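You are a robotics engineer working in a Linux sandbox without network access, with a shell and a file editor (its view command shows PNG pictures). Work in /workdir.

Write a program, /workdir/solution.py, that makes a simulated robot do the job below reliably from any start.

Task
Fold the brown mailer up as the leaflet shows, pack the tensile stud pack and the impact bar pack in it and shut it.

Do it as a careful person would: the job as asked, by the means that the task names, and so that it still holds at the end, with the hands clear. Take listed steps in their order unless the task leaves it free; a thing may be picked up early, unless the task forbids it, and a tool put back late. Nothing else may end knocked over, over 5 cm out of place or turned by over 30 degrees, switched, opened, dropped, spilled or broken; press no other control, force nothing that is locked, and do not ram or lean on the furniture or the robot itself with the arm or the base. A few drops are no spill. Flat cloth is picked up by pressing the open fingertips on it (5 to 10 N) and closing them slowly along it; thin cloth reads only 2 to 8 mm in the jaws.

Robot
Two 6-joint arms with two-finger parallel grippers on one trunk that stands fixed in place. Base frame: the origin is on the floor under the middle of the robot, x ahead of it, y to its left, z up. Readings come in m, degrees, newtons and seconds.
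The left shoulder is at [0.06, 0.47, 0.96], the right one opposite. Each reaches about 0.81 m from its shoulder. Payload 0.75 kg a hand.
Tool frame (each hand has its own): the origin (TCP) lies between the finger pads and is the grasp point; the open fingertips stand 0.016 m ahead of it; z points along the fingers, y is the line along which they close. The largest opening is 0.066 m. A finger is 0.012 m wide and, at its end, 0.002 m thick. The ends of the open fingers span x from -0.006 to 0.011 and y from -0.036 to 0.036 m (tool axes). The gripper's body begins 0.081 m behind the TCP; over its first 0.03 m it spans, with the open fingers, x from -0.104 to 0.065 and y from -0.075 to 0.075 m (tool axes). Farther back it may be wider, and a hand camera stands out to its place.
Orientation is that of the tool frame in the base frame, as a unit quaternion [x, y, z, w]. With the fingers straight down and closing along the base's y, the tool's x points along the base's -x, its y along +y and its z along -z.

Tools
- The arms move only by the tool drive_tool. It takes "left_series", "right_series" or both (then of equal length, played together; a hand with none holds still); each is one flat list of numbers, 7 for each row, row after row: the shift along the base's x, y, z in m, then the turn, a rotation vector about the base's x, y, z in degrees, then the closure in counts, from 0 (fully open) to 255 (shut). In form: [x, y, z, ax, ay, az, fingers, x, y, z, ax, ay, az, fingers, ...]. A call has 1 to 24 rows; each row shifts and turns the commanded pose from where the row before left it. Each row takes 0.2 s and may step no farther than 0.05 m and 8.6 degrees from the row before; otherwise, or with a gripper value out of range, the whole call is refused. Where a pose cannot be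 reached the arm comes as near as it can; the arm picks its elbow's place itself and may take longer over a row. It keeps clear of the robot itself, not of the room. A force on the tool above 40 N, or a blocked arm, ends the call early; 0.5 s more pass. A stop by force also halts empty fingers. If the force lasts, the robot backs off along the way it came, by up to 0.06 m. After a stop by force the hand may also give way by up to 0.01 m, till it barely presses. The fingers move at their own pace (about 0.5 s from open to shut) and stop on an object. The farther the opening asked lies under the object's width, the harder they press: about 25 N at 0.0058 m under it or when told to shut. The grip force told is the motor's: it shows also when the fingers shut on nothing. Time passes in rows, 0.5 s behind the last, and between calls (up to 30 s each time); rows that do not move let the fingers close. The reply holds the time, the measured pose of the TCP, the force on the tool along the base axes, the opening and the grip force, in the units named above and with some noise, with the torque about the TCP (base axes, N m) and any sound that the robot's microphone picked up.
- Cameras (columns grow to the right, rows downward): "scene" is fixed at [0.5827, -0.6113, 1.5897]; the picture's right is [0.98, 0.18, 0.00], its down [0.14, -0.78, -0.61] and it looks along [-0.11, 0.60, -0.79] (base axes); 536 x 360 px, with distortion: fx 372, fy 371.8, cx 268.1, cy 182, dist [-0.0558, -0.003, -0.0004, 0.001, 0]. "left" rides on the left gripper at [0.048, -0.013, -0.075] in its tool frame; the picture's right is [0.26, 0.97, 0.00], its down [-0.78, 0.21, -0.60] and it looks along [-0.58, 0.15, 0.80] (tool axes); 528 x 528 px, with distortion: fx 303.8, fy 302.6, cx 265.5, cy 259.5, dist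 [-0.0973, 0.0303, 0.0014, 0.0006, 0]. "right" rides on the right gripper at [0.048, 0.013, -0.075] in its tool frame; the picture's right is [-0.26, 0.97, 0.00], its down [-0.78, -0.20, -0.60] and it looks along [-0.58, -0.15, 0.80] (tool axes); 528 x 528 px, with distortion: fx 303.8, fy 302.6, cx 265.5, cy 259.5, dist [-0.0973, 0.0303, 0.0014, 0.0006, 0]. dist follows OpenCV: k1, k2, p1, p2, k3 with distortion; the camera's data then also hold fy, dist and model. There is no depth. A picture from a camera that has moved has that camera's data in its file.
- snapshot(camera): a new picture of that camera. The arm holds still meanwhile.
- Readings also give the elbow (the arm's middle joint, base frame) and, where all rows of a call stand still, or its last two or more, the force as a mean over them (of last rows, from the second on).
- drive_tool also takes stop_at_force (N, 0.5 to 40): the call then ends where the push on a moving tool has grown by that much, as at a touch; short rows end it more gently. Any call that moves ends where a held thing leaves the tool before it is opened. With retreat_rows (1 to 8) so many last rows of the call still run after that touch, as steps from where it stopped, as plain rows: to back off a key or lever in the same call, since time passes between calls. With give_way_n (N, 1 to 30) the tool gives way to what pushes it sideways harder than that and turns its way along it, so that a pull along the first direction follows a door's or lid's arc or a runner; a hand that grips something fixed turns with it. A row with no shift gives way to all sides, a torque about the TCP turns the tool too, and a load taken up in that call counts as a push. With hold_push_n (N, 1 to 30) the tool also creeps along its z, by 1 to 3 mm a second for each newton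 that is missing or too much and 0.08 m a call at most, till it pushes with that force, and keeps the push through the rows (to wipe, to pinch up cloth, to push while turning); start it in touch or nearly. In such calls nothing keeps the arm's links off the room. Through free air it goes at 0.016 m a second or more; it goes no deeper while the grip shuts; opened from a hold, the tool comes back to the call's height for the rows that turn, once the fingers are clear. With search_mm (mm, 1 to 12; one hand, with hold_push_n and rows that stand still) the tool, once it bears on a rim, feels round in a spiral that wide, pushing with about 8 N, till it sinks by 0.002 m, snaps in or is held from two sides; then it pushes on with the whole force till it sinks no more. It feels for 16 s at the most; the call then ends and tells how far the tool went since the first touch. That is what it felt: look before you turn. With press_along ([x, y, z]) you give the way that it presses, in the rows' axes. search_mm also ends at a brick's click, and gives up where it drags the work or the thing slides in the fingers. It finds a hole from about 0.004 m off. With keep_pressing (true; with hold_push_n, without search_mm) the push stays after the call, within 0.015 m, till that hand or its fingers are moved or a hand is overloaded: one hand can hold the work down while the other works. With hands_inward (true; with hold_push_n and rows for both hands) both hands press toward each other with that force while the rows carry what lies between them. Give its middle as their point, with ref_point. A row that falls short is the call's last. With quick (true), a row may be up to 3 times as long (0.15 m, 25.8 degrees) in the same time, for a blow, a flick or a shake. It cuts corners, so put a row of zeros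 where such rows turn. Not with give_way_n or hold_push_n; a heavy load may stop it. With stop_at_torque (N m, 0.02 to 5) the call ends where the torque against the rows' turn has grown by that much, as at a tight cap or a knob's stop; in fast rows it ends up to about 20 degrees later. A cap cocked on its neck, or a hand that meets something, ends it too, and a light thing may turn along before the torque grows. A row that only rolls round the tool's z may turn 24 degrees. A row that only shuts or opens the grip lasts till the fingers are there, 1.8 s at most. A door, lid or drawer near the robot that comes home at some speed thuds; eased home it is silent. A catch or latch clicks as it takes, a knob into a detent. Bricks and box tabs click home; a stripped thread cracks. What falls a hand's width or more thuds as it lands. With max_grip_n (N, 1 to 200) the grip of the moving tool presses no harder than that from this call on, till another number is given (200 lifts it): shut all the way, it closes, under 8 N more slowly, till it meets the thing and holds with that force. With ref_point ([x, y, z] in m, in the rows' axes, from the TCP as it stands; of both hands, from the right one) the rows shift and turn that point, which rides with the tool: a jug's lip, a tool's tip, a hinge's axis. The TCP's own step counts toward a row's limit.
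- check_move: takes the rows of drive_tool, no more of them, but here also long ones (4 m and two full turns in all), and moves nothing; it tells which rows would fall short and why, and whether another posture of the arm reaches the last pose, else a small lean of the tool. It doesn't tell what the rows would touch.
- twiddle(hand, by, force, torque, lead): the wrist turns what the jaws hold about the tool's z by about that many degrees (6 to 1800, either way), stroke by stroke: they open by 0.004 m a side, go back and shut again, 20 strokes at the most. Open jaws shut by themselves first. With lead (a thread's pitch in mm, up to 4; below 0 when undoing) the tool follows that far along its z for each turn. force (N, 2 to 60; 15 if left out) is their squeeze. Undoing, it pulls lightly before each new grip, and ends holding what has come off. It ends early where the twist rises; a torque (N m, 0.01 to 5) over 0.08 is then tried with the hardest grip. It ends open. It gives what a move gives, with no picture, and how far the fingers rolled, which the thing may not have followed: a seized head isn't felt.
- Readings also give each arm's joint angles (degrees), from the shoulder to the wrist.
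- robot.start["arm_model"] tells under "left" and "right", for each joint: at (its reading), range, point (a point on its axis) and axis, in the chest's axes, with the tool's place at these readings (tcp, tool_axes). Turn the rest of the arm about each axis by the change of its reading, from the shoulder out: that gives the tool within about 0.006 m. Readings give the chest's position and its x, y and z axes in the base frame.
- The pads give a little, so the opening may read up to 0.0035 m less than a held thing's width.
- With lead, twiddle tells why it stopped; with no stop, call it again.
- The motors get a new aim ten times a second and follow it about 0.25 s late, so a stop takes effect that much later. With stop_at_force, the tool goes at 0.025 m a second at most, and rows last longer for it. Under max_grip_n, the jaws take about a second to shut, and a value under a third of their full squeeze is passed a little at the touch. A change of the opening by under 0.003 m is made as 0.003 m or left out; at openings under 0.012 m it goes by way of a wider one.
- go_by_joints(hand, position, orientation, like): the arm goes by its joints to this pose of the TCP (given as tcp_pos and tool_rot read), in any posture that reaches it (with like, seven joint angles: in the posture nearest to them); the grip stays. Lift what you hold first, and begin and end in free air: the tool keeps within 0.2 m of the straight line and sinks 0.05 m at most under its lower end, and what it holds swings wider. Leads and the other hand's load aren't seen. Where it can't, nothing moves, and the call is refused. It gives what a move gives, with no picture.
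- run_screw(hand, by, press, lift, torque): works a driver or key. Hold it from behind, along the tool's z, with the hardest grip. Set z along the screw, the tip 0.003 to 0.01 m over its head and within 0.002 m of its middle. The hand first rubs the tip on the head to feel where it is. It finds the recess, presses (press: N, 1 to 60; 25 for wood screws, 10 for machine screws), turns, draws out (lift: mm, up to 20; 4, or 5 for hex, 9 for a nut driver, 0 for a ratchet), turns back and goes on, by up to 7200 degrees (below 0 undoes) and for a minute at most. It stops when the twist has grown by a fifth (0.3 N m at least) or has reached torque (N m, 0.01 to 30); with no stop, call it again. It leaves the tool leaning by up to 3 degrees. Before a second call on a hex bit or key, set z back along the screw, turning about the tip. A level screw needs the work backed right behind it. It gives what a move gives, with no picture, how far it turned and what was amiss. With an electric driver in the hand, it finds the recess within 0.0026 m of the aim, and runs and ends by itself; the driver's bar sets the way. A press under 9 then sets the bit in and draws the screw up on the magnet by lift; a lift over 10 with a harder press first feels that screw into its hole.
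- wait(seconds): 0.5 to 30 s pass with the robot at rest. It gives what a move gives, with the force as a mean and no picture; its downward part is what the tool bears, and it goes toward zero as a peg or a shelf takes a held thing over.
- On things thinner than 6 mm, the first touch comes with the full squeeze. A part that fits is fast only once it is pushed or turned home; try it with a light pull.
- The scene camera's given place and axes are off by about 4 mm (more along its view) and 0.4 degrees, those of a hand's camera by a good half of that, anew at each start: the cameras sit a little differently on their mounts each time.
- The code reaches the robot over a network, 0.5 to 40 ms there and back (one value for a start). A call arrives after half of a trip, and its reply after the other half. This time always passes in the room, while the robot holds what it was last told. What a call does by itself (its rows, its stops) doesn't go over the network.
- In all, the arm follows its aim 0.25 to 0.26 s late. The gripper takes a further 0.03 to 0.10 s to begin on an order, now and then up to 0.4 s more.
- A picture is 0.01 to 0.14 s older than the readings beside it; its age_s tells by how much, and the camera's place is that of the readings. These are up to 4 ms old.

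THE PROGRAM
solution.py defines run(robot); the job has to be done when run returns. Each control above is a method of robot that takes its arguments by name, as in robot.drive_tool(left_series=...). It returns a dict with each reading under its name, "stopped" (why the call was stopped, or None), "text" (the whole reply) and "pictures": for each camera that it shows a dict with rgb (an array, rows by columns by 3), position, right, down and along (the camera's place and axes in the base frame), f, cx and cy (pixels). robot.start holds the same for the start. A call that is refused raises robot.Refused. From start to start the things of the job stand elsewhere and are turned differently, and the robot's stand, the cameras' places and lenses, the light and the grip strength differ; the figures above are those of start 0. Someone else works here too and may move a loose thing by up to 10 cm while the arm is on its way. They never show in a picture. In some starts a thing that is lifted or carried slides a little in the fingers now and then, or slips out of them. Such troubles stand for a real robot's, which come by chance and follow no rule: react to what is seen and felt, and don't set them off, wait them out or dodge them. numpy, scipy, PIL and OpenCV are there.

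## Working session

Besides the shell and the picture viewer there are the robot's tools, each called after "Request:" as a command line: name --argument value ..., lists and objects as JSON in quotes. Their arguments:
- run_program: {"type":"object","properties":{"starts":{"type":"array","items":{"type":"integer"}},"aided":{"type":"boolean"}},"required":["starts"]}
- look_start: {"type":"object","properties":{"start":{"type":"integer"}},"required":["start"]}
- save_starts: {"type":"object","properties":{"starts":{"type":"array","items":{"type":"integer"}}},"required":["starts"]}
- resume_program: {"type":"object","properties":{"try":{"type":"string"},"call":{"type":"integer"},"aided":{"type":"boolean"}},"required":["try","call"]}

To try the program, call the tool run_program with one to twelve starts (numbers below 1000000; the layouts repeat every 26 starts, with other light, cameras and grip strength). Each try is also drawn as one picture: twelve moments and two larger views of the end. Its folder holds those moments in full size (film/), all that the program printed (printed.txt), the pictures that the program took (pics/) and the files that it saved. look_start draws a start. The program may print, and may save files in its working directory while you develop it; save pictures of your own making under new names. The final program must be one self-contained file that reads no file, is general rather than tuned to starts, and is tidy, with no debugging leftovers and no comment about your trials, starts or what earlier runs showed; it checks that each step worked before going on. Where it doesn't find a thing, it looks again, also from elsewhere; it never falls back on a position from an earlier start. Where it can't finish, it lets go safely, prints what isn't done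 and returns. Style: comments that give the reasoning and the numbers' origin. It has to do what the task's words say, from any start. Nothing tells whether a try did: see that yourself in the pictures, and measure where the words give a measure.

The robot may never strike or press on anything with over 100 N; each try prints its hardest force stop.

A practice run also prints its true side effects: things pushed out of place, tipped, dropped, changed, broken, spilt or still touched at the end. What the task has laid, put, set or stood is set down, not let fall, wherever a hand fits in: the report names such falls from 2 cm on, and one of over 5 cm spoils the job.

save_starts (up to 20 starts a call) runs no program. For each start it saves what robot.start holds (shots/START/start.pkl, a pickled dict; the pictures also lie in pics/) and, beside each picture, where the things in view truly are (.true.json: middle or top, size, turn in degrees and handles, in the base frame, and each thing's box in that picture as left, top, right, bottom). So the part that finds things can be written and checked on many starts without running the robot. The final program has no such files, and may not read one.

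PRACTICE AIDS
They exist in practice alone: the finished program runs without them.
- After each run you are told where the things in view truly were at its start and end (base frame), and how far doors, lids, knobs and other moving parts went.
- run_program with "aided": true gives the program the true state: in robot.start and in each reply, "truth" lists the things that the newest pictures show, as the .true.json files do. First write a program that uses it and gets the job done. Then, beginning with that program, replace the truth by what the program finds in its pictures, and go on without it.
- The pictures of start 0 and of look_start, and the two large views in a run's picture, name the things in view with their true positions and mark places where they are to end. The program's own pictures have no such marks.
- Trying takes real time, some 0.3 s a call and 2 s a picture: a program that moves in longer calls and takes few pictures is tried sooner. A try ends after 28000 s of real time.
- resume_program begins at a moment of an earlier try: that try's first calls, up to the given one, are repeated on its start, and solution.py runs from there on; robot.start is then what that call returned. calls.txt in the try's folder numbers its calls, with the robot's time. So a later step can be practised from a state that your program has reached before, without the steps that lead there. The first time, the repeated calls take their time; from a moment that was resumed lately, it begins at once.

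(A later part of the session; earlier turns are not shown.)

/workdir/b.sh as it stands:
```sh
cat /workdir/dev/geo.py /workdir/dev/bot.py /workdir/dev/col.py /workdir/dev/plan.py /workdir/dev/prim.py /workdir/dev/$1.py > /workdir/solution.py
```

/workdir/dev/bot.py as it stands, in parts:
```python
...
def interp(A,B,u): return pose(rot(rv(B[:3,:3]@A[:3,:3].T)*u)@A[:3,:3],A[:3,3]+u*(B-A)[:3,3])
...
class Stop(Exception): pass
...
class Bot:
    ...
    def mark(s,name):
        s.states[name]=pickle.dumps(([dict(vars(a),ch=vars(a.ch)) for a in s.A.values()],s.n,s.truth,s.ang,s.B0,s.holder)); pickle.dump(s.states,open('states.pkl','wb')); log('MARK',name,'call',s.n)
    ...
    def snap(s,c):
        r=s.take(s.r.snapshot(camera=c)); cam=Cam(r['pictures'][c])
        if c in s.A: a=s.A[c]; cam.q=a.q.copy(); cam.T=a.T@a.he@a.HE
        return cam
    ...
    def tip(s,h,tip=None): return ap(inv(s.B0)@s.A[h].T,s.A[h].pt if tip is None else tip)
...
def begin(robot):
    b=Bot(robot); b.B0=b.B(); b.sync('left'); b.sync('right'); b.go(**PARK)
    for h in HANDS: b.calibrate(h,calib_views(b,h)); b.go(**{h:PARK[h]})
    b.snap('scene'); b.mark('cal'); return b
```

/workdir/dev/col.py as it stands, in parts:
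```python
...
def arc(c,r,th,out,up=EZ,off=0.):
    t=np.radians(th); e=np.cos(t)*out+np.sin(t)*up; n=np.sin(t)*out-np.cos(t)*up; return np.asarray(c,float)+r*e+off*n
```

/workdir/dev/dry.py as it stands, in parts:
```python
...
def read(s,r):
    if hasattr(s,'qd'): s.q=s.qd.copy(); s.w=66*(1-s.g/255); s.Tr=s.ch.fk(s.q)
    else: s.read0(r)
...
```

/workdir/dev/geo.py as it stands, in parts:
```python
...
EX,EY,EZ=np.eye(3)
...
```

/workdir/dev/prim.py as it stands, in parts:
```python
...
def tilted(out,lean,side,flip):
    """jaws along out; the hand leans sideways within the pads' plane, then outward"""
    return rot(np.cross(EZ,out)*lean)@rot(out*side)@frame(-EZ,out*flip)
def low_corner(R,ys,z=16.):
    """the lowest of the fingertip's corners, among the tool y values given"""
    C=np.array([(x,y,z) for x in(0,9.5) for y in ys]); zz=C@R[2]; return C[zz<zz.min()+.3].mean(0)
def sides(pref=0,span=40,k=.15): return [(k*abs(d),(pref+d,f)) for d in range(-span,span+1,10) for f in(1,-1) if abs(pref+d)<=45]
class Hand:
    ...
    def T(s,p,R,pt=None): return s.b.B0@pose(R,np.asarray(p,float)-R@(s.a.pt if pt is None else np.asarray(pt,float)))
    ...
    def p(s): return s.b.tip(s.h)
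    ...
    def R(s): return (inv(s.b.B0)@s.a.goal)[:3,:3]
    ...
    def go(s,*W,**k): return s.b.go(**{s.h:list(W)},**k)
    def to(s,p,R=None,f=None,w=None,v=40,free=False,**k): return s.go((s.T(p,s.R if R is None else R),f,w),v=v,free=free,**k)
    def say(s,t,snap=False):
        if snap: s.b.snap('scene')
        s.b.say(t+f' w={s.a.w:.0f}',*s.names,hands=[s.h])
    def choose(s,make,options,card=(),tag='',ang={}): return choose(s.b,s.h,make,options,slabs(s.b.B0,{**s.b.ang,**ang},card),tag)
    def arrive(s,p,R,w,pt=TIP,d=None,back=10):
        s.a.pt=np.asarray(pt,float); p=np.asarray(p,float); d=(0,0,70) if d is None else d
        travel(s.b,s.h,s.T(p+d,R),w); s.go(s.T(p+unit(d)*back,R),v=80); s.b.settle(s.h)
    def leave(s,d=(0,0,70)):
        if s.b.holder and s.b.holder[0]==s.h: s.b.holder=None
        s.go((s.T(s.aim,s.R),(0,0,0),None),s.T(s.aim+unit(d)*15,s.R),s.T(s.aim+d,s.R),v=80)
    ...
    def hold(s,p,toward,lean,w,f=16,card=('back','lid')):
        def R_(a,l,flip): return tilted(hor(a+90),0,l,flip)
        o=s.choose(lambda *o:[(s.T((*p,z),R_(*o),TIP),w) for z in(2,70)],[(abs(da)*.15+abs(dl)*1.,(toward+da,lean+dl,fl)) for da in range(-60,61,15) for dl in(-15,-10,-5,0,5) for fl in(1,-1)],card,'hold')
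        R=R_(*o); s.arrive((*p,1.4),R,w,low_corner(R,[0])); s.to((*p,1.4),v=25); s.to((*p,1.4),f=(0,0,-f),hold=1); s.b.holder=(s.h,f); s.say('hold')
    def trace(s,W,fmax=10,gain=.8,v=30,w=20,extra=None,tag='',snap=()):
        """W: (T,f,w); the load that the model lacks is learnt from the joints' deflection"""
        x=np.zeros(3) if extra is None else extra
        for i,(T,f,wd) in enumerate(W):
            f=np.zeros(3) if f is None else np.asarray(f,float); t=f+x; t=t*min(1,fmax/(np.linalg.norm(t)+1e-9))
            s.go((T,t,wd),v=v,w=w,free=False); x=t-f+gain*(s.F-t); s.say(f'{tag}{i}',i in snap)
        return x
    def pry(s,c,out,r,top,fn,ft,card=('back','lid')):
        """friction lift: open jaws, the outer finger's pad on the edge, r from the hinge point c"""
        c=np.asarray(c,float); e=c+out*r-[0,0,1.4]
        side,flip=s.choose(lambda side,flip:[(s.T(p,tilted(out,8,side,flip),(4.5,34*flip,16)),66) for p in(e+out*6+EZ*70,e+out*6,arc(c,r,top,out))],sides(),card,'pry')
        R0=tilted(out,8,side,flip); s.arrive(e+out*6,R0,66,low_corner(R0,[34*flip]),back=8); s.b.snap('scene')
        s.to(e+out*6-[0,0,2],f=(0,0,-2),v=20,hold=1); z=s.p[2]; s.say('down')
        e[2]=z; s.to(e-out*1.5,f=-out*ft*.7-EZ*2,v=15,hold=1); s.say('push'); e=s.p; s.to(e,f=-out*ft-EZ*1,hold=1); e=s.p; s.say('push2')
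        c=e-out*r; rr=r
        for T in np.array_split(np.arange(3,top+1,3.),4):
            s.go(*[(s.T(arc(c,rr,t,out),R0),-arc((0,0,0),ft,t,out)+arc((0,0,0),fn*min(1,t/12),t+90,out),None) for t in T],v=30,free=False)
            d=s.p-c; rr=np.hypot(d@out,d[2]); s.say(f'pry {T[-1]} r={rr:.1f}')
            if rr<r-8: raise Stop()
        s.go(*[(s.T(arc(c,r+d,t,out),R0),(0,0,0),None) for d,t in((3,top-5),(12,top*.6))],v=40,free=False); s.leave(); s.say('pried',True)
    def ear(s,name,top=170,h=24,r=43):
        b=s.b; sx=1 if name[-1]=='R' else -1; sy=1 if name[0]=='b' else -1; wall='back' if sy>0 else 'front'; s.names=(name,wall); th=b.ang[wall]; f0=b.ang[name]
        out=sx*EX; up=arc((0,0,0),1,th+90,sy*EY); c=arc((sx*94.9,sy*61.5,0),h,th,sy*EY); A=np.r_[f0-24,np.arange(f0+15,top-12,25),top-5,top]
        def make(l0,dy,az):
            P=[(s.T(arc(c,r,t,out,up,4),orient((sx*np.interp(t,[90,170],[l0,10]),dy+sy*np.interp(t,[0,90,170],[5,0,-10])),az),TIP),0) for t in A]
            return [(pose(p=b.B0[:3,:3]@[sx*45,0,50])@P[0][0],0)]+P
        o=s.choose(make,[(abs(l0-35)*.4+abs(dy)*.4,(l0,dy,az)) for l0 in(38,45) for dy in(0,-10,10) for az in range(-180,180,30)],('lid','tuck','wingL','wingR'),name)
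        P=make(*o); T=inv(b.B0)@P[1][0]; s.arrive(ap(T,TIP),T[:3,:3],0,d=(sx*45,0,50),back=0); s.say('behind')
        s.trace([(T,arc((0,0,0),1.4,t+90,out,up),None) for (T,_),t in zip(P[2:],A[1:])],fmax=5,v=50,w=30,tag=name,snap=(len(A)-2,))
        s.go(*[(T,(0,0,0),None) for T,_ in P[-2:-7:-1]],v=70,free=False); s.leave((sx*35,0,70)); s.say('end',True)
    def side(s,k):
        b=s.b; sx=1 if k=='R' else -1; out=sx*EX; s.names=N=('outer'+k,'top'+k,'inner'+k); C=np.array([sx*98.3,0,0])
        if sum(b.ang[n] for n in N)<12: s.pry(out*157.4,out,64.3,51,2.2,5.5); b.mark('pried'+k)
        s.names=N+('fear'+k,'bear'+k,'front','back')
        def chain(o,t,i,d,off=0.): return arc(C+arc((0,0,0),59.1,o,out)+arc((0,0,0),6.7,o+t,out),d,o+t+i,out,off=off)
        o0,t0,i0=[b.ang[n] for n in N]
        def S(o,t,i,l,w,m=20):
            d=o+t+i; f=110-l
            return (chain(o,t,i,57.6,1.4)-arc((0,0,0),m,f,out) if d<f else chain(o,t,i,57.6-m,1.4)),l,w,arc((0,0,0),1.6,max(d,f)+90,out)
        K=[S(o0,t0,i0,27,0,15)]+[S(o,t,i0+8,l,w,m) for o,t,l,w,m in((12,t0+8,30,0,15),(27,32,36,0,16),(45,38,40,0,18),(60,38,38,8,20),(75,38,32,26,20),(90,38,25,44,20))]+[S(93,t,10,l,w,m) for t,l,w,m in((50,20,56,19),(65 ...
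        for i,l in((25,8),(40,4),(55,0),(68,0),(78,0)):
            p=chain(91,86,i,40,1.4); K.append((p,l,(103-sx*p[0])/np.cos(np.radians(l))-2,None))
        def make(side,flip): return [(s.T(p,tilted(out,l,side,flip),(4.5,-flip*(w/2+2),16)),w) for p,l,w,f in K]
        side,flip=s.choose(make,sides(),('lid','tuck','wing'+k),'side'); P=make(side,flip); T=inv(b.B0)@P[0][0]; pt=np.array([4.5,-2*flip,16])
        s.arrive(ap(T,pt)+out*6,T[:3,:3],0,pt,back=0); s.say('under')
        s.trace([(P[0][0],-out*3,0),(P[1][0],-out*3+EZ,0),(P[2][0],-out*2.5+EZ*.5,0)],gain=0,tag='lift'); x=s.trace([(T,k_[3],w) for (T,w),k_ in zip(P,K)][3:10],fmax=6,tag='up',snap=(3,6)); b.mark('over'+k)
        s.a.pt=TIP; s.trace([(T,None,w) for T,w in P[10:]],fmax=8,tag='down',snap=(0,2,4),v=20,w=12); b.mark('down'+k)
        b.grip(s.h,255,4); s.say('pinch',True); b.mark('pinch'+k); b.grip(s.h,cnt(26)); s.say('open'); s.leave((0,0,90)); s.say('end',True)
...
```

View /workdir/view/b.png

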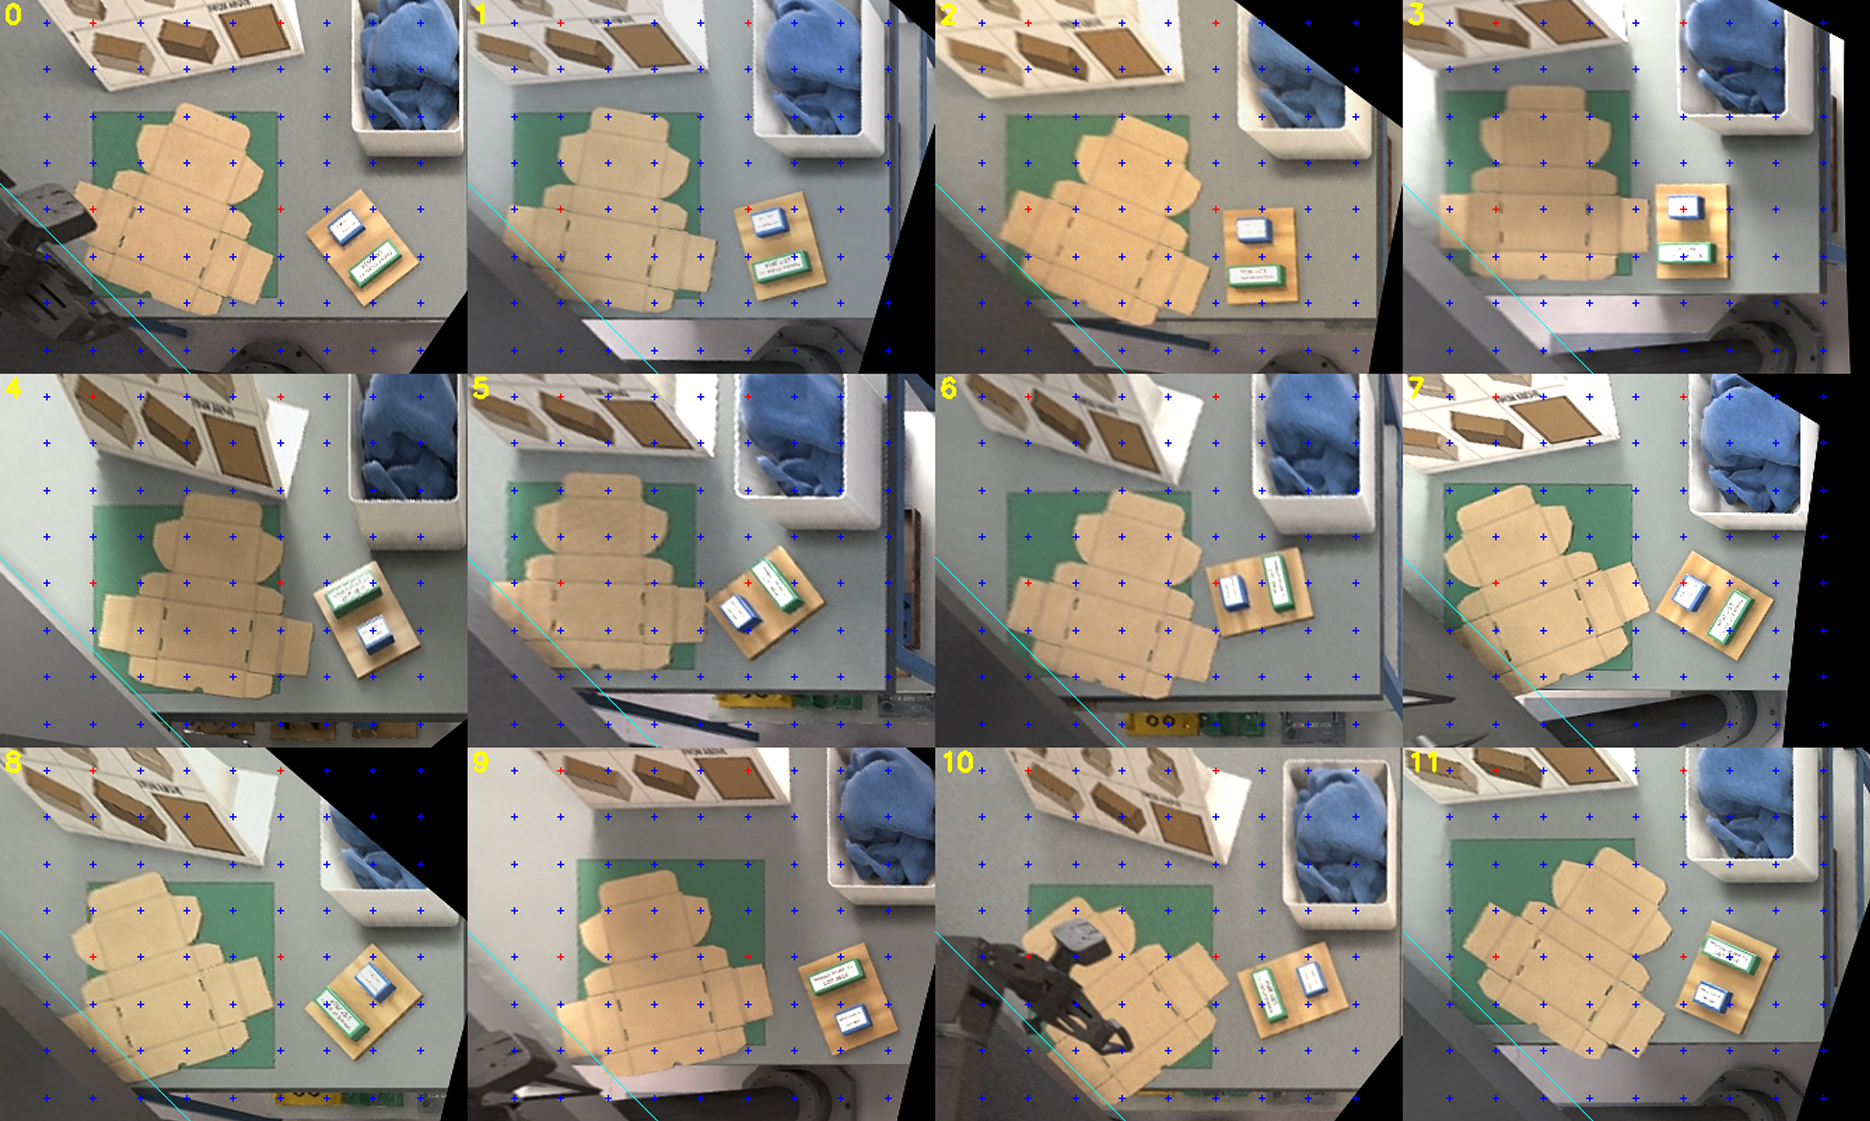

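```bash
cd /workdir && python3 - <<'E'
s=open('dev/prim.py').read()
s=s.replace("    def ear(s,name","""    def front(s,x=38,top=143):
        b=s.b; s.names=('front',); c=np.array([x,-61.5,0]); out=-EY
        s.pry(c,out,58.9,51,3.4,7); b.mark('pried')
        t0=b.ang['front']; e=arc(c,58.9,t0,out); p=np.array([x,e[1]-3,max(e[2]-14,2)]); w=32; A=(t0+5,35,50,65,80,95,110,120,130,top-5,top)
        def make(side,flip):
            O=tilted(out,20,side,flip); pt=low_corner(O,[(w/2+.5)*flip])
            return [(s.T(p,O,pt),w)]+[(s.T(arc(c,46,t,out,off=1.4),O,pt),w) for t in A]
        side,flip=s.choose(make,sides(),tag='sweep'); O=tilted(out,20,side,flip)
        s.arrive(p,O,w,low_corner(O,[(w/2+.5)*flip]),back=0); s.say('under')
        W=[(s.T(arc(c,58.9,t,out,off=1.4)-arc((0,0,0),13,max(70,t),out),O),arc((0,0,0),4.3,max(t,80)+90,out),None) for t in A]
        s.trace(W,fmax=14,tag='sweep',snap=(len(A)-1,))
        s.go(*[(s.T(arc(c,46,t,out,off=1.4),O),arc((0,0,0),4.3*max(t-75,0)/75,t+90,out),None) for t in(125,100,75,55)],v=50,free=False); s.leave((0,-20,70)); s.say('end',True)
    def ear(s,name""")
open('dev/prim.py','w').write(s)
E
cat > dev/e23.py <<'E'
def main(robot):
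    b=begin(robot); L,R=Hand(b,'left'),Hand(b,'right')
    L.hold((10,30),150,30,0,18,card=()); R.front(); b.mark('front')
E
sh b.sh e23; for s in 9 14 22 25 21 30; do python3 dev/dry.py $s >/tmp/o.txt 2>&1; echo $s $(grep -E "choose|travel" /tmp/dry/log.txt | cut -c1-90); done
```

```text
9 choose hold left (120, 30, 1) {} choose pry right (0, 1) {} choose sweep right (-30, -1) {}
14 choose hold left (135, 30, 1) {} choose pry right (0, 1) {} choose sweep right (-30, -1) {}
22 choose hold left (120, 30, 1) {} choose pry right (0, 1) {} choose sweep right (-30, -1) {}
25 choose hold left (150, 30, 1) {} choose pry right (0, 1) {} choose sweep right (-30, -1) {}
21 choose hold left (150, 30, 1) {} choose pry right (0, 1) {} choose sweep right (-40, 1) {}
30 choose hold left (150, 30, 1) {} choose pry right (0, 1) {} choose sweep right (-30, -1) {}
```

Request:
run_program --starts '[9,14,22,25,30]' --aided true

```text
start 9: the program ran to its end; ended at 64 s after 35 calls; force stops 0; side effects: sp mailer is still touched; picture: runs/039_start9/film.png
truly, at the start (base frame, m): brown mailer middle [0.37, 0.032, 0.741], turned -33.0 degrees; tensile stud pack middle [0.682, -0.182, 0.756], turned -24.0 degrees; brown mailer inside top [0.372, 0.035, 0.743], turned -33.0 degrees; impact bar pack middle [0.644, -0.27, 0.756], turned -24.0 degrees; brown mailer left outer wall middle [0.263, 0.101, 0.741], turned to 0.0 degrees (shut 90.0, open 0.0); brown mailer left wall top middle [0.235, 0.119, 0.741], turned to 0.0 degrees (shut 90.0, open 0.0); brown mailer left front ear middle [0.219, 0.023, 0.741], turned to -0.0 degrees (shut 90.0, open 0.0); brown mailer right front ear middle [0.424, -0.11, 0.741], turned to -0.0 degrees (shut 90.0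, open 0.0); brown mailer left inner wall middle [0.208, 0.137, 0.741], turned to 0.0 degrees (shut 90.0, open 0.0); brown mailer left back ear middle [0.316, 0.174, 0.741], turned to 0.0 degrees (shut 90.0, open 0.0); brown mailer front wall middle [0.321, -0.044, 0.741], turned to 0.0 degrees (shut 90.0, open 0.0); brown mailer back wall middle [0.42, 0.108, 0.741], turned to -0.0 degrees (shut 90.0, open 0.0); brown mailer right inner wall middle [0.532, -0.073, 0.741], turned to 0.0 degrees (shut 90.0, open 0.0); brown mailer right wall top middle [0.505, -0.055, 0.741], turned to 0.0 degrees (shut 90.0, open 0.0); brown mailer right outer wall middle [0.478, -0.038, 0.741], turned to 0.0 degrees (shut 90.0, open 0.0); brown mailer left lid wing middle [0.377, 0.244, 0.741], turned to 0.0 degrees (shut 90.0, open 0.0)
truly, at the end (base frame, m): brown mailer middle [0.37, 0.032, 0.741], turned -33.0 degrees; tensile stud pack middle [0.682, -0.182, 0.756], turned -24.0 degrees; brown mailer inside top [0.373, 0.035, 0.743], turned -33.0 degrees; impact bar pack middle [0.644, -0.27, 0.756], turned -24.0 degrees; brown mailer front wall middle [0.321, -0.045, 0.741], turned to -0.0 degrees (shut 90.0, open 0.0); brown mailer back wall middle [0.42, 0.108, 0.741], turned to 0.0 degrees (shut 90.0, open 0.0); brown mailer right front ear middle [0.424, -0.11, 0.741], turned to 0.0 degrees (shut 90.0, open 0.0); brown mailer right outer wall middle [0.478, -0.038, 0.741], turned to 0.0 degrees (shut 90.0, open 0.0); brown mailer right back ear middle [0.522, 0.041, 0.742], turned to 0.0 degrees (shut 90.0, open 0.0); brown mailer left outer wall middle [0.263, 0.101, 0.741], turned to 0.0 degrees (shut 90.0, open 0.0); brown mailer left back ear middle [0.316, 0.173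, 0.742], turned to 0.0 degrees (shut 90.0, open 0.0); brown mailer lid middle [0.468, 0.183, 0.741], turned to -0.0 degrees (shut 90.0, open 0.0); brown mailer right wall top middle [0.506, -0.056, 0.742], turned to -0.0 degrees (shut 90.0, open 0.0); brown mailer left front ear middle [0.219, 0.023, 0.742], turned to 0.0 degrees (shut 90.0, open 0.0); brown mailer left wall top middle [0.235, 0.119, 0.742], turned to -0.0 degrees (shut 90.0, open 0.0); brown mailer right lid wing middle [0.56, 0.125, 0.742], turned to 0.0 degrees (shut 90.0, open 0.0)
truly, parts that move: brown mailer left outer wall turns from 90 (shut) to 0 (open) degrees: 0 at the start, 0 to 0 on the way, 0 at the end; brown mailer left wall top turns from 90 (shut) to 0 (open) degrees: 0 at the start, 0 to 0 on the way, -0 at the end; brown mailer left front ear turns from 90 (shut) to 0 (open) degrees: -0 at the start, -0 to -0 on the way, 0 at the end; brown mailer right front ear turns from 90 (shut) to 0 (open) degrees: -0 at the start, -0 to -0 on the way, 0 at the end; brown mailer left inner wall turns from 90 (shut) to 0 (open) degrees: 0 at the start, 0 to 0 on the way, 0 at the end; brown mailer left back ear turns from 90 (shut) to 0 (open) degrees: 0 at the start, 0 to 0 on the way, 0 at the end; brown mailer front wall turns from 90 (shut) to 0 (open) degrees: 0 at the start, 0 to 0 on the way, -0 at the end; brown mailer back wall turns from 90 (shut) to 0 (open) degrees: -0 at the start, -0 to -0 on the way, 0 at the end

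start 14: the program ran to its end; ended at 70 s after 42 calls; force stops 0; side effects: sp mailer is still touched; picture: runs/039_start14/film.png
truly, at the start (base frame, m): brown mailer middle [0.352, 0.089, 0.741], turned -40.0 degrees; tensile stud pack middle [0.612, -0.082, 0.756], turned 30.0 degrees; brown mailer inside top [0.355, 0.092, 0.743], turned -40.0 degrees; impact bar pack middle [0.661, -0.165, 0.756], turned 30.0 degrees; brown mailer left outer wall middle [0.254, 0.171, 0.741], turned to 0.0 degrees (shut 90.0, open 0.0); brown mailer left back ear middle [0.315, 0.236, 0.741], turned to 0.0 degrees (shut 90.0, open 0.0); brown mailer left wall top middle [0.228, 0.192, 0.741], turned to 0.0 degrees (shut 90.0, open 0.0); brown mailer back wall middle [0.41, 0.159, 0.741], turned to -0.0 degrees (shut 90.0, open 0.0); brown mailer left inner wall middle [0.203, 0.212, 0.741], turned to 0.0 degrees (shut 90.0, open 0.0); brown mailer left front ear middle [0.201, 0.098, 0.741], turned to -0.0 degrees (shut 90.0, open 0.0); brown mailer left lid wing middle [0.384, 0.298, 0.741], turned to 0.0 degrees (shut 90.0, open 0.0); brown mailer front wall middle [0.294, 0.019, 0.741], turned to 0.0 degrees (shut 90.0, open 0.0); brown mailer lid middle [0.467, 0.228, 0.741], turned to -0.0 degrees (shut 90.0, open 0.0); brown mailer right back ear middle [0.503, 0.08, 0.741], turned to 0.0 degrees (shut 90.0, open 0.0); brown mailer right outer wall middle [0.451, 0.007, 0.741], turned to 0.0 degrees (shut 90.0, open 0.0); brown mailer tuck flap middle [0.522, 0.294, 0.741], turned to -0.0 degrees (shut 90.0, open 0.0)
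truly, at the end (base frame, m): brown mailer middle [0.352, 0.088, 0.741], turned -40.0 degrees; tensile stud pack middle [0.612, -0.082, 0.756], turned 30.0 degrees; brown mailer inside top [0.355, 0.091, 0.743], turned -40.0 degrees; impact bar pack middle [0.661, -0.165, 0.756], turned 30.0 degrees; brown mailer back wall middle [0.411, 0.158, 0.742], turned to 0.0 degrees (shut 90.0, open 0.0); brown mailer front wall middle [0.295, 0.018, 0.742], turned to 0.2 degrees (shut 90.0, open 0.0); brown mailer right front ear middle [0.389, -0.059, 0.742], turned to 0.0 degrees (shut 90.0, open 0.0); brown mailer right outer wall middle [0.451, 0.006, 0.742], turned to 0.0 degrees (shut 90.0, open 0.0); brown mailer right back ear middle [0.504, 0.079, 0.742], turned to 0.0 degrees (shut 90.0, open 0.0); brown mailer left outer wall middle [0.254, 0.17, 0.742], turned to 0.0 degrees (shut 90.0, open 0.0); brown mailer left back ear middle [0.316, 0.235, 0.742], turned to 0.0 degrees (shut 90.0, open 0.0); brown mailer lid middle [0.468, 0.227, 0.742], turned to -0.0 degrees (shut 90.0, open 0.0); brown mailer right wall top middle [0.476, -0.015, 0.742], turned to -0.0 degrees (shut 90.0, open 0.0); brown mailer left front ear middle [0.201, 0.097, 0.742], turned to 0.0 degrees (shut 90.0, open 0.0); brown mailer left wall top middle [0.229, 0.191, 0.742], turned to -0.0 degrees (shut 90.0, open 0.0); brown mailer right inner wall middle [0.501, -0.035, 0.742], turned to -0.0 degrees (shut 90.0, open 0.0)
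truly, parts that move: brown mailer left outer wall turns from 90 (shut) to 0 (open) degrees: 0 at the start, 0 to 0 on the way, 0 at the end; brown mailer left back ear turns from 90 (shut) to 0 (open) degrees: 0 at the start, 0 to 0 on the way, 0 at the end; brown mailer left wall top turns from 90 (shut) to 0 (open) degrees: 0 at the start, 0 to 0 on the way, -0 at the end; brown mailer back wall turns from 90 (shut) to 0 (open) degrees: -0 at the start, -0 to -0 on the way, 0 at the end; brown mailer left inner wall turns from 90 (shut) to 0 (open) degrees: 0 at the start, 0 to 0 on the way, 0 at the end; brown mailer left front ear turns from 90 (shut) to 0 (open) degrees: -0 at the start, -0 to -0 on the way, 0 at the end; brown mailer left lid wing turns from 90 (shut) to 0 (open) degrees: 0 at the start, 0 to 0 on the way, 0 at the end; brown mailer front wall turns from 90 (shut) to 0 (open) degrees: 0 at the start, 0 to 11 on the way, 0.2 at the end

start 22: the program ran to its end; ended at 70 s after 39 calls; force stops 0; side effects: sp mailer is still touched; picture: runs/039_start22/film.png
truly, at the start (base frame, m): brown mailer middle [0.355, 0.045, 0.741], turned -29.0 degrees; tensile stud pack middle [0.683, -0.151, 0.756], turned -78.0 degrees; brown mailer inside top [0.357, 0.049, 0.743], turned -29.0 degrees; impact bar pack middle [0.589, -0.17, 0.756], turned -78.0 degrees; brown mailer left back ear middle [0.292, 0.183, 0.741], turned to 0.0 degrees (shut 90.0, open 0.0); brown mailer back wall middle [0.399, 0.125, 0.741], turned to -0.0 degrees (shut 90.0, open 0.0); brown mailer left outer wall middle [0.243, 0.108, 0.741], turned to 0.0 degrees (shut 90.0, open 0.0); brown mailer left wall top middle [0.214, 0.124, 0.741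], turned to 0.0 degrees (shut 90.0, open 0.0); brown mailer left lid wing middle [0.349, 0.257, 0.741], turned to 0.0 degrees (shut 90.0, open 0.0); brown mailer lid middle [0.443, 0.203, 0.741], turned to -0.0 degrees (shut 90.0, open 0.0); brown mailer left inner wall middle [0.186, 0.14, 0.741], turned to 0.0 degrees (shut 90.0, open 0.0); brown mailer left front ear middle [0.204, 0.027, 0.741], turned to -0.0 degrees (shut 90.0, open 0.0); brown mailer front wall middle [0.31, -0.034, 0.741], turned to 0.0 degrees (shut 90.0, open 0.0); brown mailer right back ear middle [0.505, 0.064, 0.741], turned to 0.0 degrees (shut 90.0, open 0.0); brown mailer tuck flap middle [0.485, 0.278, 0.741], turned to -0.0 degrees (shut 90.0, open 0.0); brown mailer right lid wing middle [0.538, 0.151, 0.741], turned to 0.0 degrees (shut 90.0, open 0.0)
truly, at the end (base frame, m): brown mailer middle [0.355, 0.045, 0.741], turned -29.0 degrees; tensile stud pack middle [0.683, -0.151, 0.756], turned -78.0 degrees; brown mailer inside top [0.357, 0.049, 0.743], turned -29.0 degrees; impact bar pack middle [0.589, -0.17, 0.756], turned -78.0 degrees; brown mailer back wall middle [0.399, 0.125, 0.742], turned to 0.0 degrees (shut 90.0, open 0.0); brown mailer front wall middle [0.311, -0.034, 0.742], turned to 0.0 degrees (shut 90.0, open 0.0); brown mailer right front ear middle [0.418, -0.092, 0.742], turned to -0.0 degrees (shut 90.0, open 0.0); brown mailer right outer wall middle [0.467, -0.017, 0.742], turned to 0.0 degrees (shut 90.0, open 0.0); brown mailer right back ear middle [0.505, 0.064, 0.742], turned to 0.0 degrees (shut 90.0, open 0.0); brown mailer left back ear middle [0.292, 0.183, 0.742], turned to 0.0 degrees (shut 90.0, open 0.0); brown mailer left outer wall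 middle [0.243, 0.108, 0.742], turned to 0.0 degrees (shut 90.0, open 0.0); brown mailer lid middle [0.443, 0.203, 0.742], turned to -0.0 degrees (shut 90.0, open 0.0); brown mailer right wall top middle [0.495, -0.033, 0.742], turned to -0.0 degrees (shut 90.0, open 0.0); brown mailer left front ear middle [0.204, 0.027, 0.742], turned to -0.0 degrees (shut 90.0, open 0.0); brown mailer left wall top middle [0.214, 0.124, 0.742], turned to -0.0 degrees (shut 90.0, open 0.0); brown mailer right lid wing middle [0.538, 0.151, 0.742], turned to 0.0 degrees (shut 90.0, open 0.0)
truly, parts that move: brown mailer left back ear turns from 90 (shut) to 0 (open) degrees: 0 at the start, 0 to 0 on the way, 0 at the end; brown mailer back wall turns from 90 (shut) to 0 (open) degrees: -0 at the start, -0 to -0 on the way, 0 at the end; brown mailer left outer wall turns from 90 (shut) to 0 (open) degrees: 0 at the start, 0 to 0 on the way, 0 at the end; brown mailer left wall top turns from 90 (shut) to 0 (open) degrees: 0 at the start, 0 to 0 on the way, -0 at the end; brown mailer left lid wing turns from 90 (shut) to 0 (open) degrees: 0 at the start, 0 to 0 on the way, 0 at the end; brown mailer lid turns from 90 (shut) to 0 (open) degrees: -0 at the start, -0 to -0 on the way, -0 at the end; brown mailer left inner wall turns from 90 (shut) to 0 (open) degrees: 0 at the start, 0 to 0 on the way, 0 at the end; brown mailer left front ear turns from 90 (shut) to 0 (open) degrees: -0 at the start, -0 to -0 on the way, -0 at the end

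start 25: the program ran to its end; ended at 101 s after 66 calls; force stops 0; side effects: sp mailer is still touched; picture: runs/039_start25/film.png
truly, at the start (base frame, m): brown mailer middle [0.38, 0.102, 0.741], turned -56.0 degrees; tensile stud pack middle [0.572, -0.138, 0.756], turned 135.0 degrees; brown mailer inside top [0.383, 0.104, 0.743], turned -56.0 degrees; impact bar pack middle [0.64, -0.07, 0.756], turned 135.0 degrees; brown mailer left front ear middle [0.237, 0.154, 0.741], turned to -0.0 degrees (shut 90.0, open 0.0); brown mailer front wall middle [0.304, 0.051, 0.741], turned to 0.0 degrees (shut 90.0, open 0.0); brown mailer left outer wall middle [0.309, 0.208, 0.741], turned to 0.0 degrees (shut 90.0, open 0.0); brown mailer left wall top middle [0.29, 0.236, 0.741], turned to 0.0 degrees (shut 90.0, open 0.0); brown mailer left inner wall middle [0.272, 0.262, 0.741], turned to 0.0 degrees (shut 90.0, open 0.0); brown mailer left back ear middle [0.386, 0.254, 0.741], turned to 0.0 degrees (shut 90.0, open 0.0); brown mailer right front ear middle [0.373, -0.05, 0.741], turned to -0.0 degrees (shut 90.0, open 0.0); brown mailer back wall middle [0.456, 0.153, 0.741], turned to -0.0 degrees (shut 90.0, open 0.0); brown mailer right outer wall middle [0.451, -0.004, 0.741], turned to 0.0 degrees (shut 90.0, open 0.0); brown mailer right wall top middle [0.469, -0.032, 0.741], turned to 0.0 degrees (shut 90.0, open 0.0); brown mailer right back ear middle [0.522, 0.051, 0.741], turned to 0.0 degrees (shut 90.0, open 0.0); brown mailer left lid wing middle [0.47, 0.294, 0.741], turned to 0.0 degrees (shut 90.0, open 0.0)
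truly, at the end (base frame, m): brown mailer middle [0.382, 0.101, 0.741], turned -56.0 degrees; tensile stud pack middle [0.572, -0.138, 0.756], turned 135.0 degrees; brown mailer inside top [0.386, 0.103, 0.743], turned -56.0 degrees; impact bar pack middle [0.64, -0.07, 0.756], turned 135.0 degrees; brown mailer back wall middle [0.458, 0.152, 0.742], turned to 0.0 degrees (shut 90.0, open 0.0); brown mailer front wall middle [0.324, 0.061, 0.769], turned to 72.0 degrees (shut 90.0, open 0.0); brown mailer right back ear middle [0.525, 0.05, 0.742], turned to 0.0 degrees (shut 90.0, open 0.0); brown mailer right front ear middle [0.393, -0.04, 0.768], turned to -0.7 degrees (shut 90.0, open 0.0); brown mailer right outer wall middle [0.455, -0.005, 0.742], turned to 0.1 degrees (shut 90.0, open 0.0); brown mailer left back ear middle [0.387, 0.252, 0.742], turned to 0.0 degrees (shut 90.0, open 0.0); brown mailer left outer wall middle [0.31, 0.207, 0.742], turned to 0.0 degrees (shut 90.0, open 0.0); brown mailer lid middle [0.531, 0.203, 0.742], turned to -0.0 degrees (shut 90.0, open 0.0); brown mailer right wall top middle [0.473, -0.032, 0.742], turned to -0.0 degrees (shut 90.0, open 0.0); brown mailer left front ear middle [0.255, 0.162, 0.768], turned to -0.7 degrees (shut 90.0, open 0.0); brown mailer left wall top middle [0.292, 0.234, 0.742], turned to -0.0 degrees (shut 90.0, open 0.0); brown mailer right lid wing middle [0.594, 0.114, 0.742], turned to 0.0 degrees (shut 90.0, open 0.0)
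truly, parts that move: brown mailer left front ear turns from 90 (shut) to 0 (open) degrees: -0 at the start, -7.4 to -0 on the way, -0.7 at the end; brown mailer front wall turns from 90 (shut) to 0 (open) degrees: 0 at the start, 0 to 139.1 on the way, 72 at the end; brown mailer left outer wall turns from 90 (shut) to 0 (open) degrees: 0 at the start, 0 to 0.1 on the way, 0 at the end; brown mailer left wall top turns from 90 (shut) to 0 (open) degrees: 0 at the start, 0 to 0 on the way, -0 at the end; brown mailer left inner wall turns from 90 (shut) to 0 (open) degrees: 0 at the start, 0 to 0 on the way, 0 at the end; brown mailer left back ear turns from 90 (shut) to 0 (open) degrees: 0 at the start, 0 to 0 on the way, 0 at the end; brown mailer right front ear turns from 90 (shut) to 0 (open) degrees: -0 at the start, -7.4 to -0 on the way, -0.7 at the end; brown mailer back wall turns from 90 (shut) to 0 (open) degrees: -0 at the start, -0 to 0.9 on the way, 0 at the end

start 30: the program ran to its end; ended at 70 s after 42 calls; force stops 0; side effects: sp mailer is still touched; picture: runs/039_start30/film.png
truly, at the start (base frame, m): brown mailer middle [0.371, 0.027, 0.741], turned -53.0 degrees; tensile stud pack middle [0.647, -0.148, 0.756], turned -17.0 degrees; brown mailer inside top [0.375, 0.029, 0.743], turned -53.0 degrees; impact bar pack middle [0.62, -0.24, 0.756], turned -17.0 degrees; brown mailer right front ear middle [0.374, -0.125, 0.741], turned to -0.0 degrees (shut 90.0, open 0.0); brown mailer right inner wall middle [0.488, -0.127, 0.741], turned to 0.0 degrees (shut 90.0, open 0.0); brown mailer right wall top middle [0.469, -0.101, 0.741], turned to 0.0 degrees (shut 90.0, open 0.0); brown mailer right outer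 wall middle [0.449, -0.075, 0.741], turned to 0.0 degrees (shut 90.0, open 0.0); brown mailer left outer wall middle [0.294, 0.129, 0.741], turned to 0.0 degrees (shut 90.0, open 0.0); brown mailer left back ear middle [0.369, 0.179, 0.741], turned to 0.0 degrees (shut 90.0, open 0.0); brown mailer left wall top middle [0.274, 0.155, 0.741], turned to 0.0 degrees (shut 90.0, open 0.0); brown mailer back wall middle [0.444, 0.082, 0.741], turned to -0.0 degrees (shut 90.0, open 0.0); brown mailer front wall middle [0.299, -0.028, 0.741], turned to 0.0 degrees (shut 90.0, open 0.0); brown mailer left inner wall middle [0.255, 0.181, 0.741], turned to 0.0 degrees (shut 90.0, open 0.0); brown mailer left front ear middle [0.226, 0.07, 0.741], turned to -0.0 degrees (shut 90.0, open 0.0); brown mailer left lid wing middle [0.451, 0.223, 0.741], turned to 0.0 degrees (shut 90.0, open 0.0)
truly, at the end (base frame, m): brown mailer middle [0.372, 0.027, 0.741], turned -53.0 degrees; tensile stud pack middle [0.647, -0.148, 0.756], turned -17.0 degrees; brown mailer inside top [0.375, 0.029, 0.743], turned -53.0 degrees; impact bar pack middle [0.62, -0.24, 0.756], turned -17.0 degrees; brown mailer back wall middle [0.444, 0.082, 0.742], turned to 0.0 degrees (shut 90.0, open 0.0); brown mailer front wall middle [0.299, -0.028, 0.742], turned to 0.2 degrees (shut 90.0, open 0.0); brown mailer right front ear middle [0.374, -0.125, 0.742], turned to 0.0 degrees (shut 90.0, open 0.0); brown mailer right outer wall middle [0.449, -0.075, 0.742], turned to 0.0 degrees (shut 90.0, open 0.0); brown mailer right back ear middle [0.517, -0.016, 0.742], turned to 0.0 degrees (shut 90.0, open 0.0); brown mailer left outer wall middle [0.294, 0.129, 0.742], turned to 0.0 degrees (shut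 90.0, open 0.0); brown mailer left back ear middle [0.369, 0.179, 0.742], turned to 0.0 degrees (shut 90.0, open 0.0); brown mailer lid middle [0.515, 0.136, 0.742], turned to -0.0 degrees (shut 90.0, open 0.0); brown mailer right wall top middle [0.469, -0.101, 0.742], turned to -0.0 degrees (shut 90.0, open 0.0); brown mailer left wall top middle [0.274, 0.155, 0.742], turned to -0.0 degrees (shut 90.0, open 0.0); brown mailer right inner wall middle [0.489, -0.127, 0.742], turned to -0.0 degrees (shut 90.0, open 0.0); brown mailer left front ear middle [0.226, 0.07, 0.742], turned to 0.0 degrees (shut 90.0, open 0.0)
truly, parts that move: brown mailer right front ear turns from 90 (shut) to 0 (open) degrees: -0 at the start, -0 to -0 on the way, 0 at the end; brown mailer right inner wall turns from 90 (shut) to 0 (open) degrees: 0 at the start, 0 to 0 on the way, -0 at the end; brown mailer right wall top turns from 90 (shut) to 0 (open) degrees: 0 at the start, 0 to 0 on the way, -0 at the end; brown mailer right outer wall turns from 90 (shut) to 0 (open) degrees: 0 at the start, 0 to 0 on the way, 0 at the end; brown mailer left outer wall turns from 90 (shut) to 0 (open) degrees: 0 at the start, 0 to 0 on the way, 0 at the end; brown mailer left back ear turns from 90 (shut) to 0 (open) degrees: 0 at the start, 0 to 0 on the way, 0 at the end; brown mailer left wall top turns from 90 (shut) to 0 (open) degrees: 0 at the start, 0 to 0 on the way, -0 at the end; brown mailer back wall turns from 90 (shut) to 0 (open) degrees: -0 at the start, -0 to -0 on the way, 0 at the end
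```

```bash
cd /workdir && for d in $(ls -d runs/* | tail -5); do echo $d; grep -E "pry 51|pried|sweep(5|10) |end|STOP" $d/log.txt | grep -v MARK | cut -c1-150; done
```

```text
runs/039_start14
runs/039_start22
runs/039_start25
43 pry 51.0 r=56.7 w=66 r tip [ 41.8 -92.6  39.5] err [0.6 3.4 0. ] P [-0.   6.6 -5.6] box [ 2.  1. -0.] -56.0 0 front=55.0
46 pried w=66 r tip [  40.2 -118.    99.5] err [-0.9  2.  -0.4] P [ 1.  -1.7  0.1] box [ 2.  1. -0.] -56.0 0 front=24.1
57 sweep5 w=33 r tip [ 37.1 -61.4  43.4] err [-0.9 -2.5 -2.4] P [-1.   2.3 -2.7] box [ 2.  1. -0.] -56.0 0 front=88.4
63 sweep10 w=33 r tip [ 36.1 -28.1  29.8] err [-1.9 -2.4  1.1] P [-3.3  9.2 -6.4] box [ 2.  1. -0.] -56.0 0 front=139.1
66 end w=32 r tip [  37.7 -111.3  106.3] err [-0.3 -2.2 -0.5] P [ 0.7 -1.1 -0.4] box [ 2.  1. -0.] -56.0 0 front=72.0
runs/039_start30
runs/039_start9
```

```bash
cd /workdir && for s in 9 14 22 30 25; do echo $s; sed -n '/MARK cal/,$p' runs/039_start$s/log.txt | grep -vE "MARK|choose|resync" | head -8 | cut -c1-170; grep -E "^   \[" runs/039_start$s/log.txt | sed -n '4p;8p'; done
```

```text
9
27 hold w=0 l tip [10.6 30.1  1.4] err [ 0.6  0.1 -0. ] P [ -0.    0.1 -14.9] box [ 0. -0. -0.] -33.0 0
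32 down w=66 r tip [  39.5 -126.8   -4.2] err [ 1.5 -0.4 -0.8] P [-0.3  0.7 -2.3] box [ 0. -0. -0.] -33.0 0 front=-0.0
33 push w=66 r tip [  39.6 -125.9   -4.9] err [ 1.6 -7.  -0.7] P [-0.1 12.4 -7.7] box [ 0. -0. -0.] -33.0 0 front=-0.0
34 push2 w=66 r tip [  39.4 -125.9   -5.1] err [-0.2 -0.1 -0.2] P [ 0.1  6.9 -1.3] box [ 0. -0. -0.] -33.0 0 front=-0.0
35 pry 15.0 r=49.9 w=66 r tip [  40.6 -110.8   18.9] err [ 1.2 13.1  8.7] P [-0.3  1.2 -3.1] box [ 0. -0. -0.] -33.0 0 front=-0.0
   [-0.23 -0.3   0.71  1.28 -1.44  0.04  1.62  0.58  0.08  0.08  0.17 -0.  ] rms 0.48
   [ 1.36  0.83 -1.03 -3.16 -0.48  3.34 -2.22 -0.08  0.18 -0.2  -0.18  0.02] rms 0.51
14
29 hold w=0 l tip [11.4 29.1  2.8] err [ 1.4 -0.9  1.4] P [ -1.1   0.7 -14.4] box [ 1. -1. -0.] -40.0 0
37 down w=66 r tip [  38.4 -127.1   -1. ] err [ 0.4 -0.7  2.4] P [-0.8  3.  -6.1] box [ 1. -1. -0.] -40.0 0 front=0.0
38 push w=66 r tip [  38.8 -122.    -0.9] err [ 0.8 -3.1  0.1] P [-0.8  8.9 -5.1] box [ 1. -1. -0.] -40.0 0 front=-0.0
39 push2 w=66 r tip [  38.9 -122.    -1. ] err [ 0.2 -0.  -0.1] P [0.2 5.6 0.6] box [ 1. -1. -0.] -40.0 0 front=0.0
40 pry 15.0 r=59.1 w=66 r tip [  39.3 -121.1   10.3] err [ 0.4 -1.1 -3.9] P [0.3 5.4 6.4] box [ 1. -1.  1.] -40.0 0 front=11.0
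41 pry 27.0 r=53.5 w=66 r tip [  45.3 -105.2   32.1] err [ 6.3 10.6  6.3] P [-0.3 -1.2  1.6] box [ 1. -1. -0.] -40.0 0 front=0.2
42 pry 39.0 r=48.5 w=66 r tip [ 44.4 -96.5  34.2] err [5.5 8.2 1.6] P [-0.  -0.9  2.3] box [ 1. -1. -0.] -40.0 0 front=0.2
   [-0.04 -0.06 -0.   -0.18  0.72  2.4   2.13 -0.19  1.55  0.09  0.05 -0.01] rms 0.49
   [-0.62  0.    0.13  0.75  1.12 -1.62 -0.67 -1.    0.16 -0.02  0.11 -0.01] rms 0.42
22
28 hold w=0 l tip [11.4 29.6  2.2] err [ 1.4 -0.4  0.8] P [ -1.5   0.9 -13.3] box [-0.  0. -0.] -29.0 0
34 down w=66 r tip [  38.3 -125.3   -3. ] err [0.3 1.1 0.4] P [-0.  -0.3 -2.4] box [-0.  0. -0.] -29.0 0 front=-0.0
35 push w=66 r tip [  38.7 -122.    -3.3] err [ 0.7 -3.1 -0.2] P [ 0.   7.2 -3.6] box [-0.  0. -0.] -29.0 0 front=-0.0
36 push2 w=66 r tip [  38.7 -122.1   -3. ] err [ 0.  -0.1  0.2] P [-0.1  6.3  0.2] box [-0.  0. -0.] -29.0 0 front=0.0
37 pry 15.0 r=59.4 w=66 r tip [  39.4 -121.    10.6] err [ 0.7 -1.  -1.6] P [-0.4  5.2  6.1] box [-0.  0.  1.] -29.0 0 front=12.7
38 pry 27.0 r=54.2 w=66 r tip [  37.7 -104.8   31.7] err [-1.  11.3  7.7] P [-0.   0.2 -1.5] box [-0.  0. -0.] -29.0 0 front=0.0
39 pry 39.0 r=50.2 w=66 r tip [ 37.2 -96.3  34.7] err [-1.5  9.   3.7] P [-0.   0.1 -0.1] box [-0.  0. -0.] -29.0 0 front=0.0
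   [-0.82  0.34 -0.53  1.08  1.05  0.65 -3.09  1.3   1.11 -0.01 -0.26 -0.  ] rms 0.56
   [-0.66  0.82 -0.58 -0.62  2.5   0.54  2.04  0.68 -0.21  0.01  0.21  0.  ] rms 0.67
30
30 hold w=0 l tip [11.4 30.4  1.7] err [1.4 0.4 0.3] P [ -2.7   0.1 -14.4] box [ 0.  0. -0.] -53.0 0
38 down w=66 r tip [  39.5 -128.5   -2.9] err [ 1.5 -2.1  0.5] P [-1.1  2.  -3.8] box [ 0.  0. -0.] -53.0 0 front=-0.0
39 push w=66 r tip [  38.7 -121.6   -2.7] err [ 0.7 -2.7  0.2] P [-0.8  7.2 -3.9] box [ 0.  0. -0.] -53.0 0 front=-0.0
40 push2 w=66 r tip [  38.7 -121.6   -2.5] err [-0.   0.   0.2] P [ 0.   7.  -1.7] box [ 0.  0. -0.] -53.0 0 front=0.0
41 pry 15.0 r=59.2 w=66 r tip [  38.7 -120.9    8.2] err [ 0.  -1.3 -4.5] P [0.8 5.8 7.2] box [0. 0. 1.] -53.0 0 front=10.4
42 pry 27.0 r=49.7 w=66 r tip [  46.1 -100.6   29.6] err [ 7.5 14.8  5.2] P [ 0.3 -3.3  3.8] box [ 1.  1. -0.] -53.0 0 front=0.2
   [-1.79  0.26 -0.85  3.69  2.66  2.17 -0.71  4.18  3.23  0.03  0.21 -0.01] rms 0.79
   [-1.24  0.45 -0.7   1.99  2.4   0.43  0.83 -1.52 -0.14  0.14  0.35  0.  ] rms 0.58
25
30 hold w=0 l tip [12.1 33.   3.8] err [2.1 3.  2.4] P [  1.9  -0.2 -16.8] box [ 1.  0. -0.] -56.0 0
37 down w=66 r tip [  39.3 -127.5   -6.2] err [ 1.3 -1.1 -2.8] P [-0.1 -0.1  0.2] box [ 1.  0. -0.] -56.0 0 front=0.0
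38 push w=66 r tip [  41.4 -118.    -5.9] err [3.4 0.9 0.3] P [-0.9  5.1 -2.6] box [ 1.  0. -0.] -56.0 0 front=-0.0
39 push2 w=66 r tip [  41.2 -117.9   -6.2] err [-0.2  0.1 -0.3] P [1.5 4.3 1.7] box [ 1.  0. -0.] -56.0 0 front=-0.0
40 pry 15.0 r=58.9 w=66 r tip [  41.3 -116.7    5.8] err [ 0.2 -0.8 -3.3] P [-0.8  9.4  0.4] box [2. 1. 1.] -56.0 0 front=11.9
41 pry 27.0 r=59.1 w=66 r tip [  42.1 -114.3   14.6] err [ 1.  -2.8 -6. ] P [1.  6.2 5.1] box [2. 1. 2.] -56.0 1 front=18.1
42 pry 39.0 r=58.8 w=66 r tip [  42.2 -106.1   29. ] err [ 1.1 -1.2 -2. ] P [-0.5  8.5 -2.2] box [ 2.  1. -0.] -56.0 0 front=36.6
43 pry 51.0 r=56.7 w=66 r tip [ 41.8 -92.6  39.5] err [0.6 3.4 0. ] P [-0.   6.6 -5.6] box [ 2.  1. -0.] -56.0 0 front=55.0
   [-0.12  0.26 -0.34 -1.28  1.47 -0.32 -2.3   2.48  0.27 -0.11  0.01  0.  ] rms 0.8
   [ 0.7  -0.18 -0.24 -0.08 -1.11  0.43  0.41 -1.2  -1.81 -0.2  -0.16  0.  ] rms 0.55
```

```bash
cd /workdir
python3 - <<'E'
s=open('dev/prim.py').read()
a=s.index("        R0=tilted(out,8,side,flip); s.arrive(e+out*6"); e=s.index("        s.go(*[(s.T(arc(c,r+d,t,out),R0)")
s=s[:a]+'''        R0=tilted(out,8,side,flip); s.arrive(e-out*6+EZ*2.8,R0,66,low_corner(R0,[34*flip]),back=6); s.b.snap('scene')
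        s.to(e-out*6,f=(0,0,-2),v=20,hold=1); z=s.p[2]; s.say('top'); e[2]=z-2.8
        s.go((s.T(e-out*6+EZ*7,R0),(0,0,0),None),s.T(e+out*5+EZ*7,R0),v=30,free=False); s.to(e+out*5,f=(0,0,-1),v=15,hold=1); s.say('down')
        s.to(e-out*1.5,f=-out*ft*.6-EZ*1.5,v=15,hold=1); s.say('push'); e=s.p; s.to(e,f=-out*ft-EZ*1,hold=1); e=s.p; s.say('push2')
        c=e-out*r; rr=r
        for T in np.array_split(np.arange(3,top+1,3.),4):
            s.go(*[(s.T(arc(c,rr,t,out),R0),-arc((0,0,0),ft*np.interp(t,[25,50],[1,.65]),t,out)+arc((0,0,0),fn*min(1,t/12),t+90,out),None) for t in T],v=30,free=False)
            d=s.p-c; rr=np.hypot(d@out,d[2]); s.say(f'pry {T[-1]} r={rr:.1f}')
            if rr<r-8: raise Stop()
'''+s[e:]
s=s.replace("s.pry(c,out,58.9,51,3.4,7)","s.pry(c,out,58.9,51,3.4,12)").replace("s.pry(out*157.4,out,64.3,51,2.2,5.5)","s.pry(out*157.4,out,64.3,51,2.2,8)")
open('dev/prim.py','w').write(s)
E
sed -i 's/L.hold((10,30),150,30,0,18/L.hold((22,22),140,30,0,20/' dev/e23.py; sh b.sh e23;  for s in 9 14 22 21 30; do python3 dev/dry.py $s >/tmp/o.txt 2>&1; echo $s $(grep -E "choose|travel" /tmp/dry/log.txt | cut -c1-90); done
```

```text
9 choose hold left (125, 30, 1) {} choose pry right (-10, -1) {} choose sweep right (-40, -1) {'limit': 20, 'hands': 20}
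14 choose hold left (125, 30, 1) {} choose pry right (-10, -1) {} choose sweep right (-40, -1) {'limit': 19, 'hands': 20}
22 choose hold left (125, 30, 1) {} choose pry right (-10, -1) {} choose sweep right (-40, 1) {'limit': 19, 'hands': 17}
21 choose hold left (140, 30, 1) {} choose pry right (-10, -1) {} choose sweep right (-40, -1) {'hands': 19}
30 choose hold left (140, 30, 1) {} choose pry right (-10, -1) {} choose sweep right (-40, -1) {'hands': 19}
```

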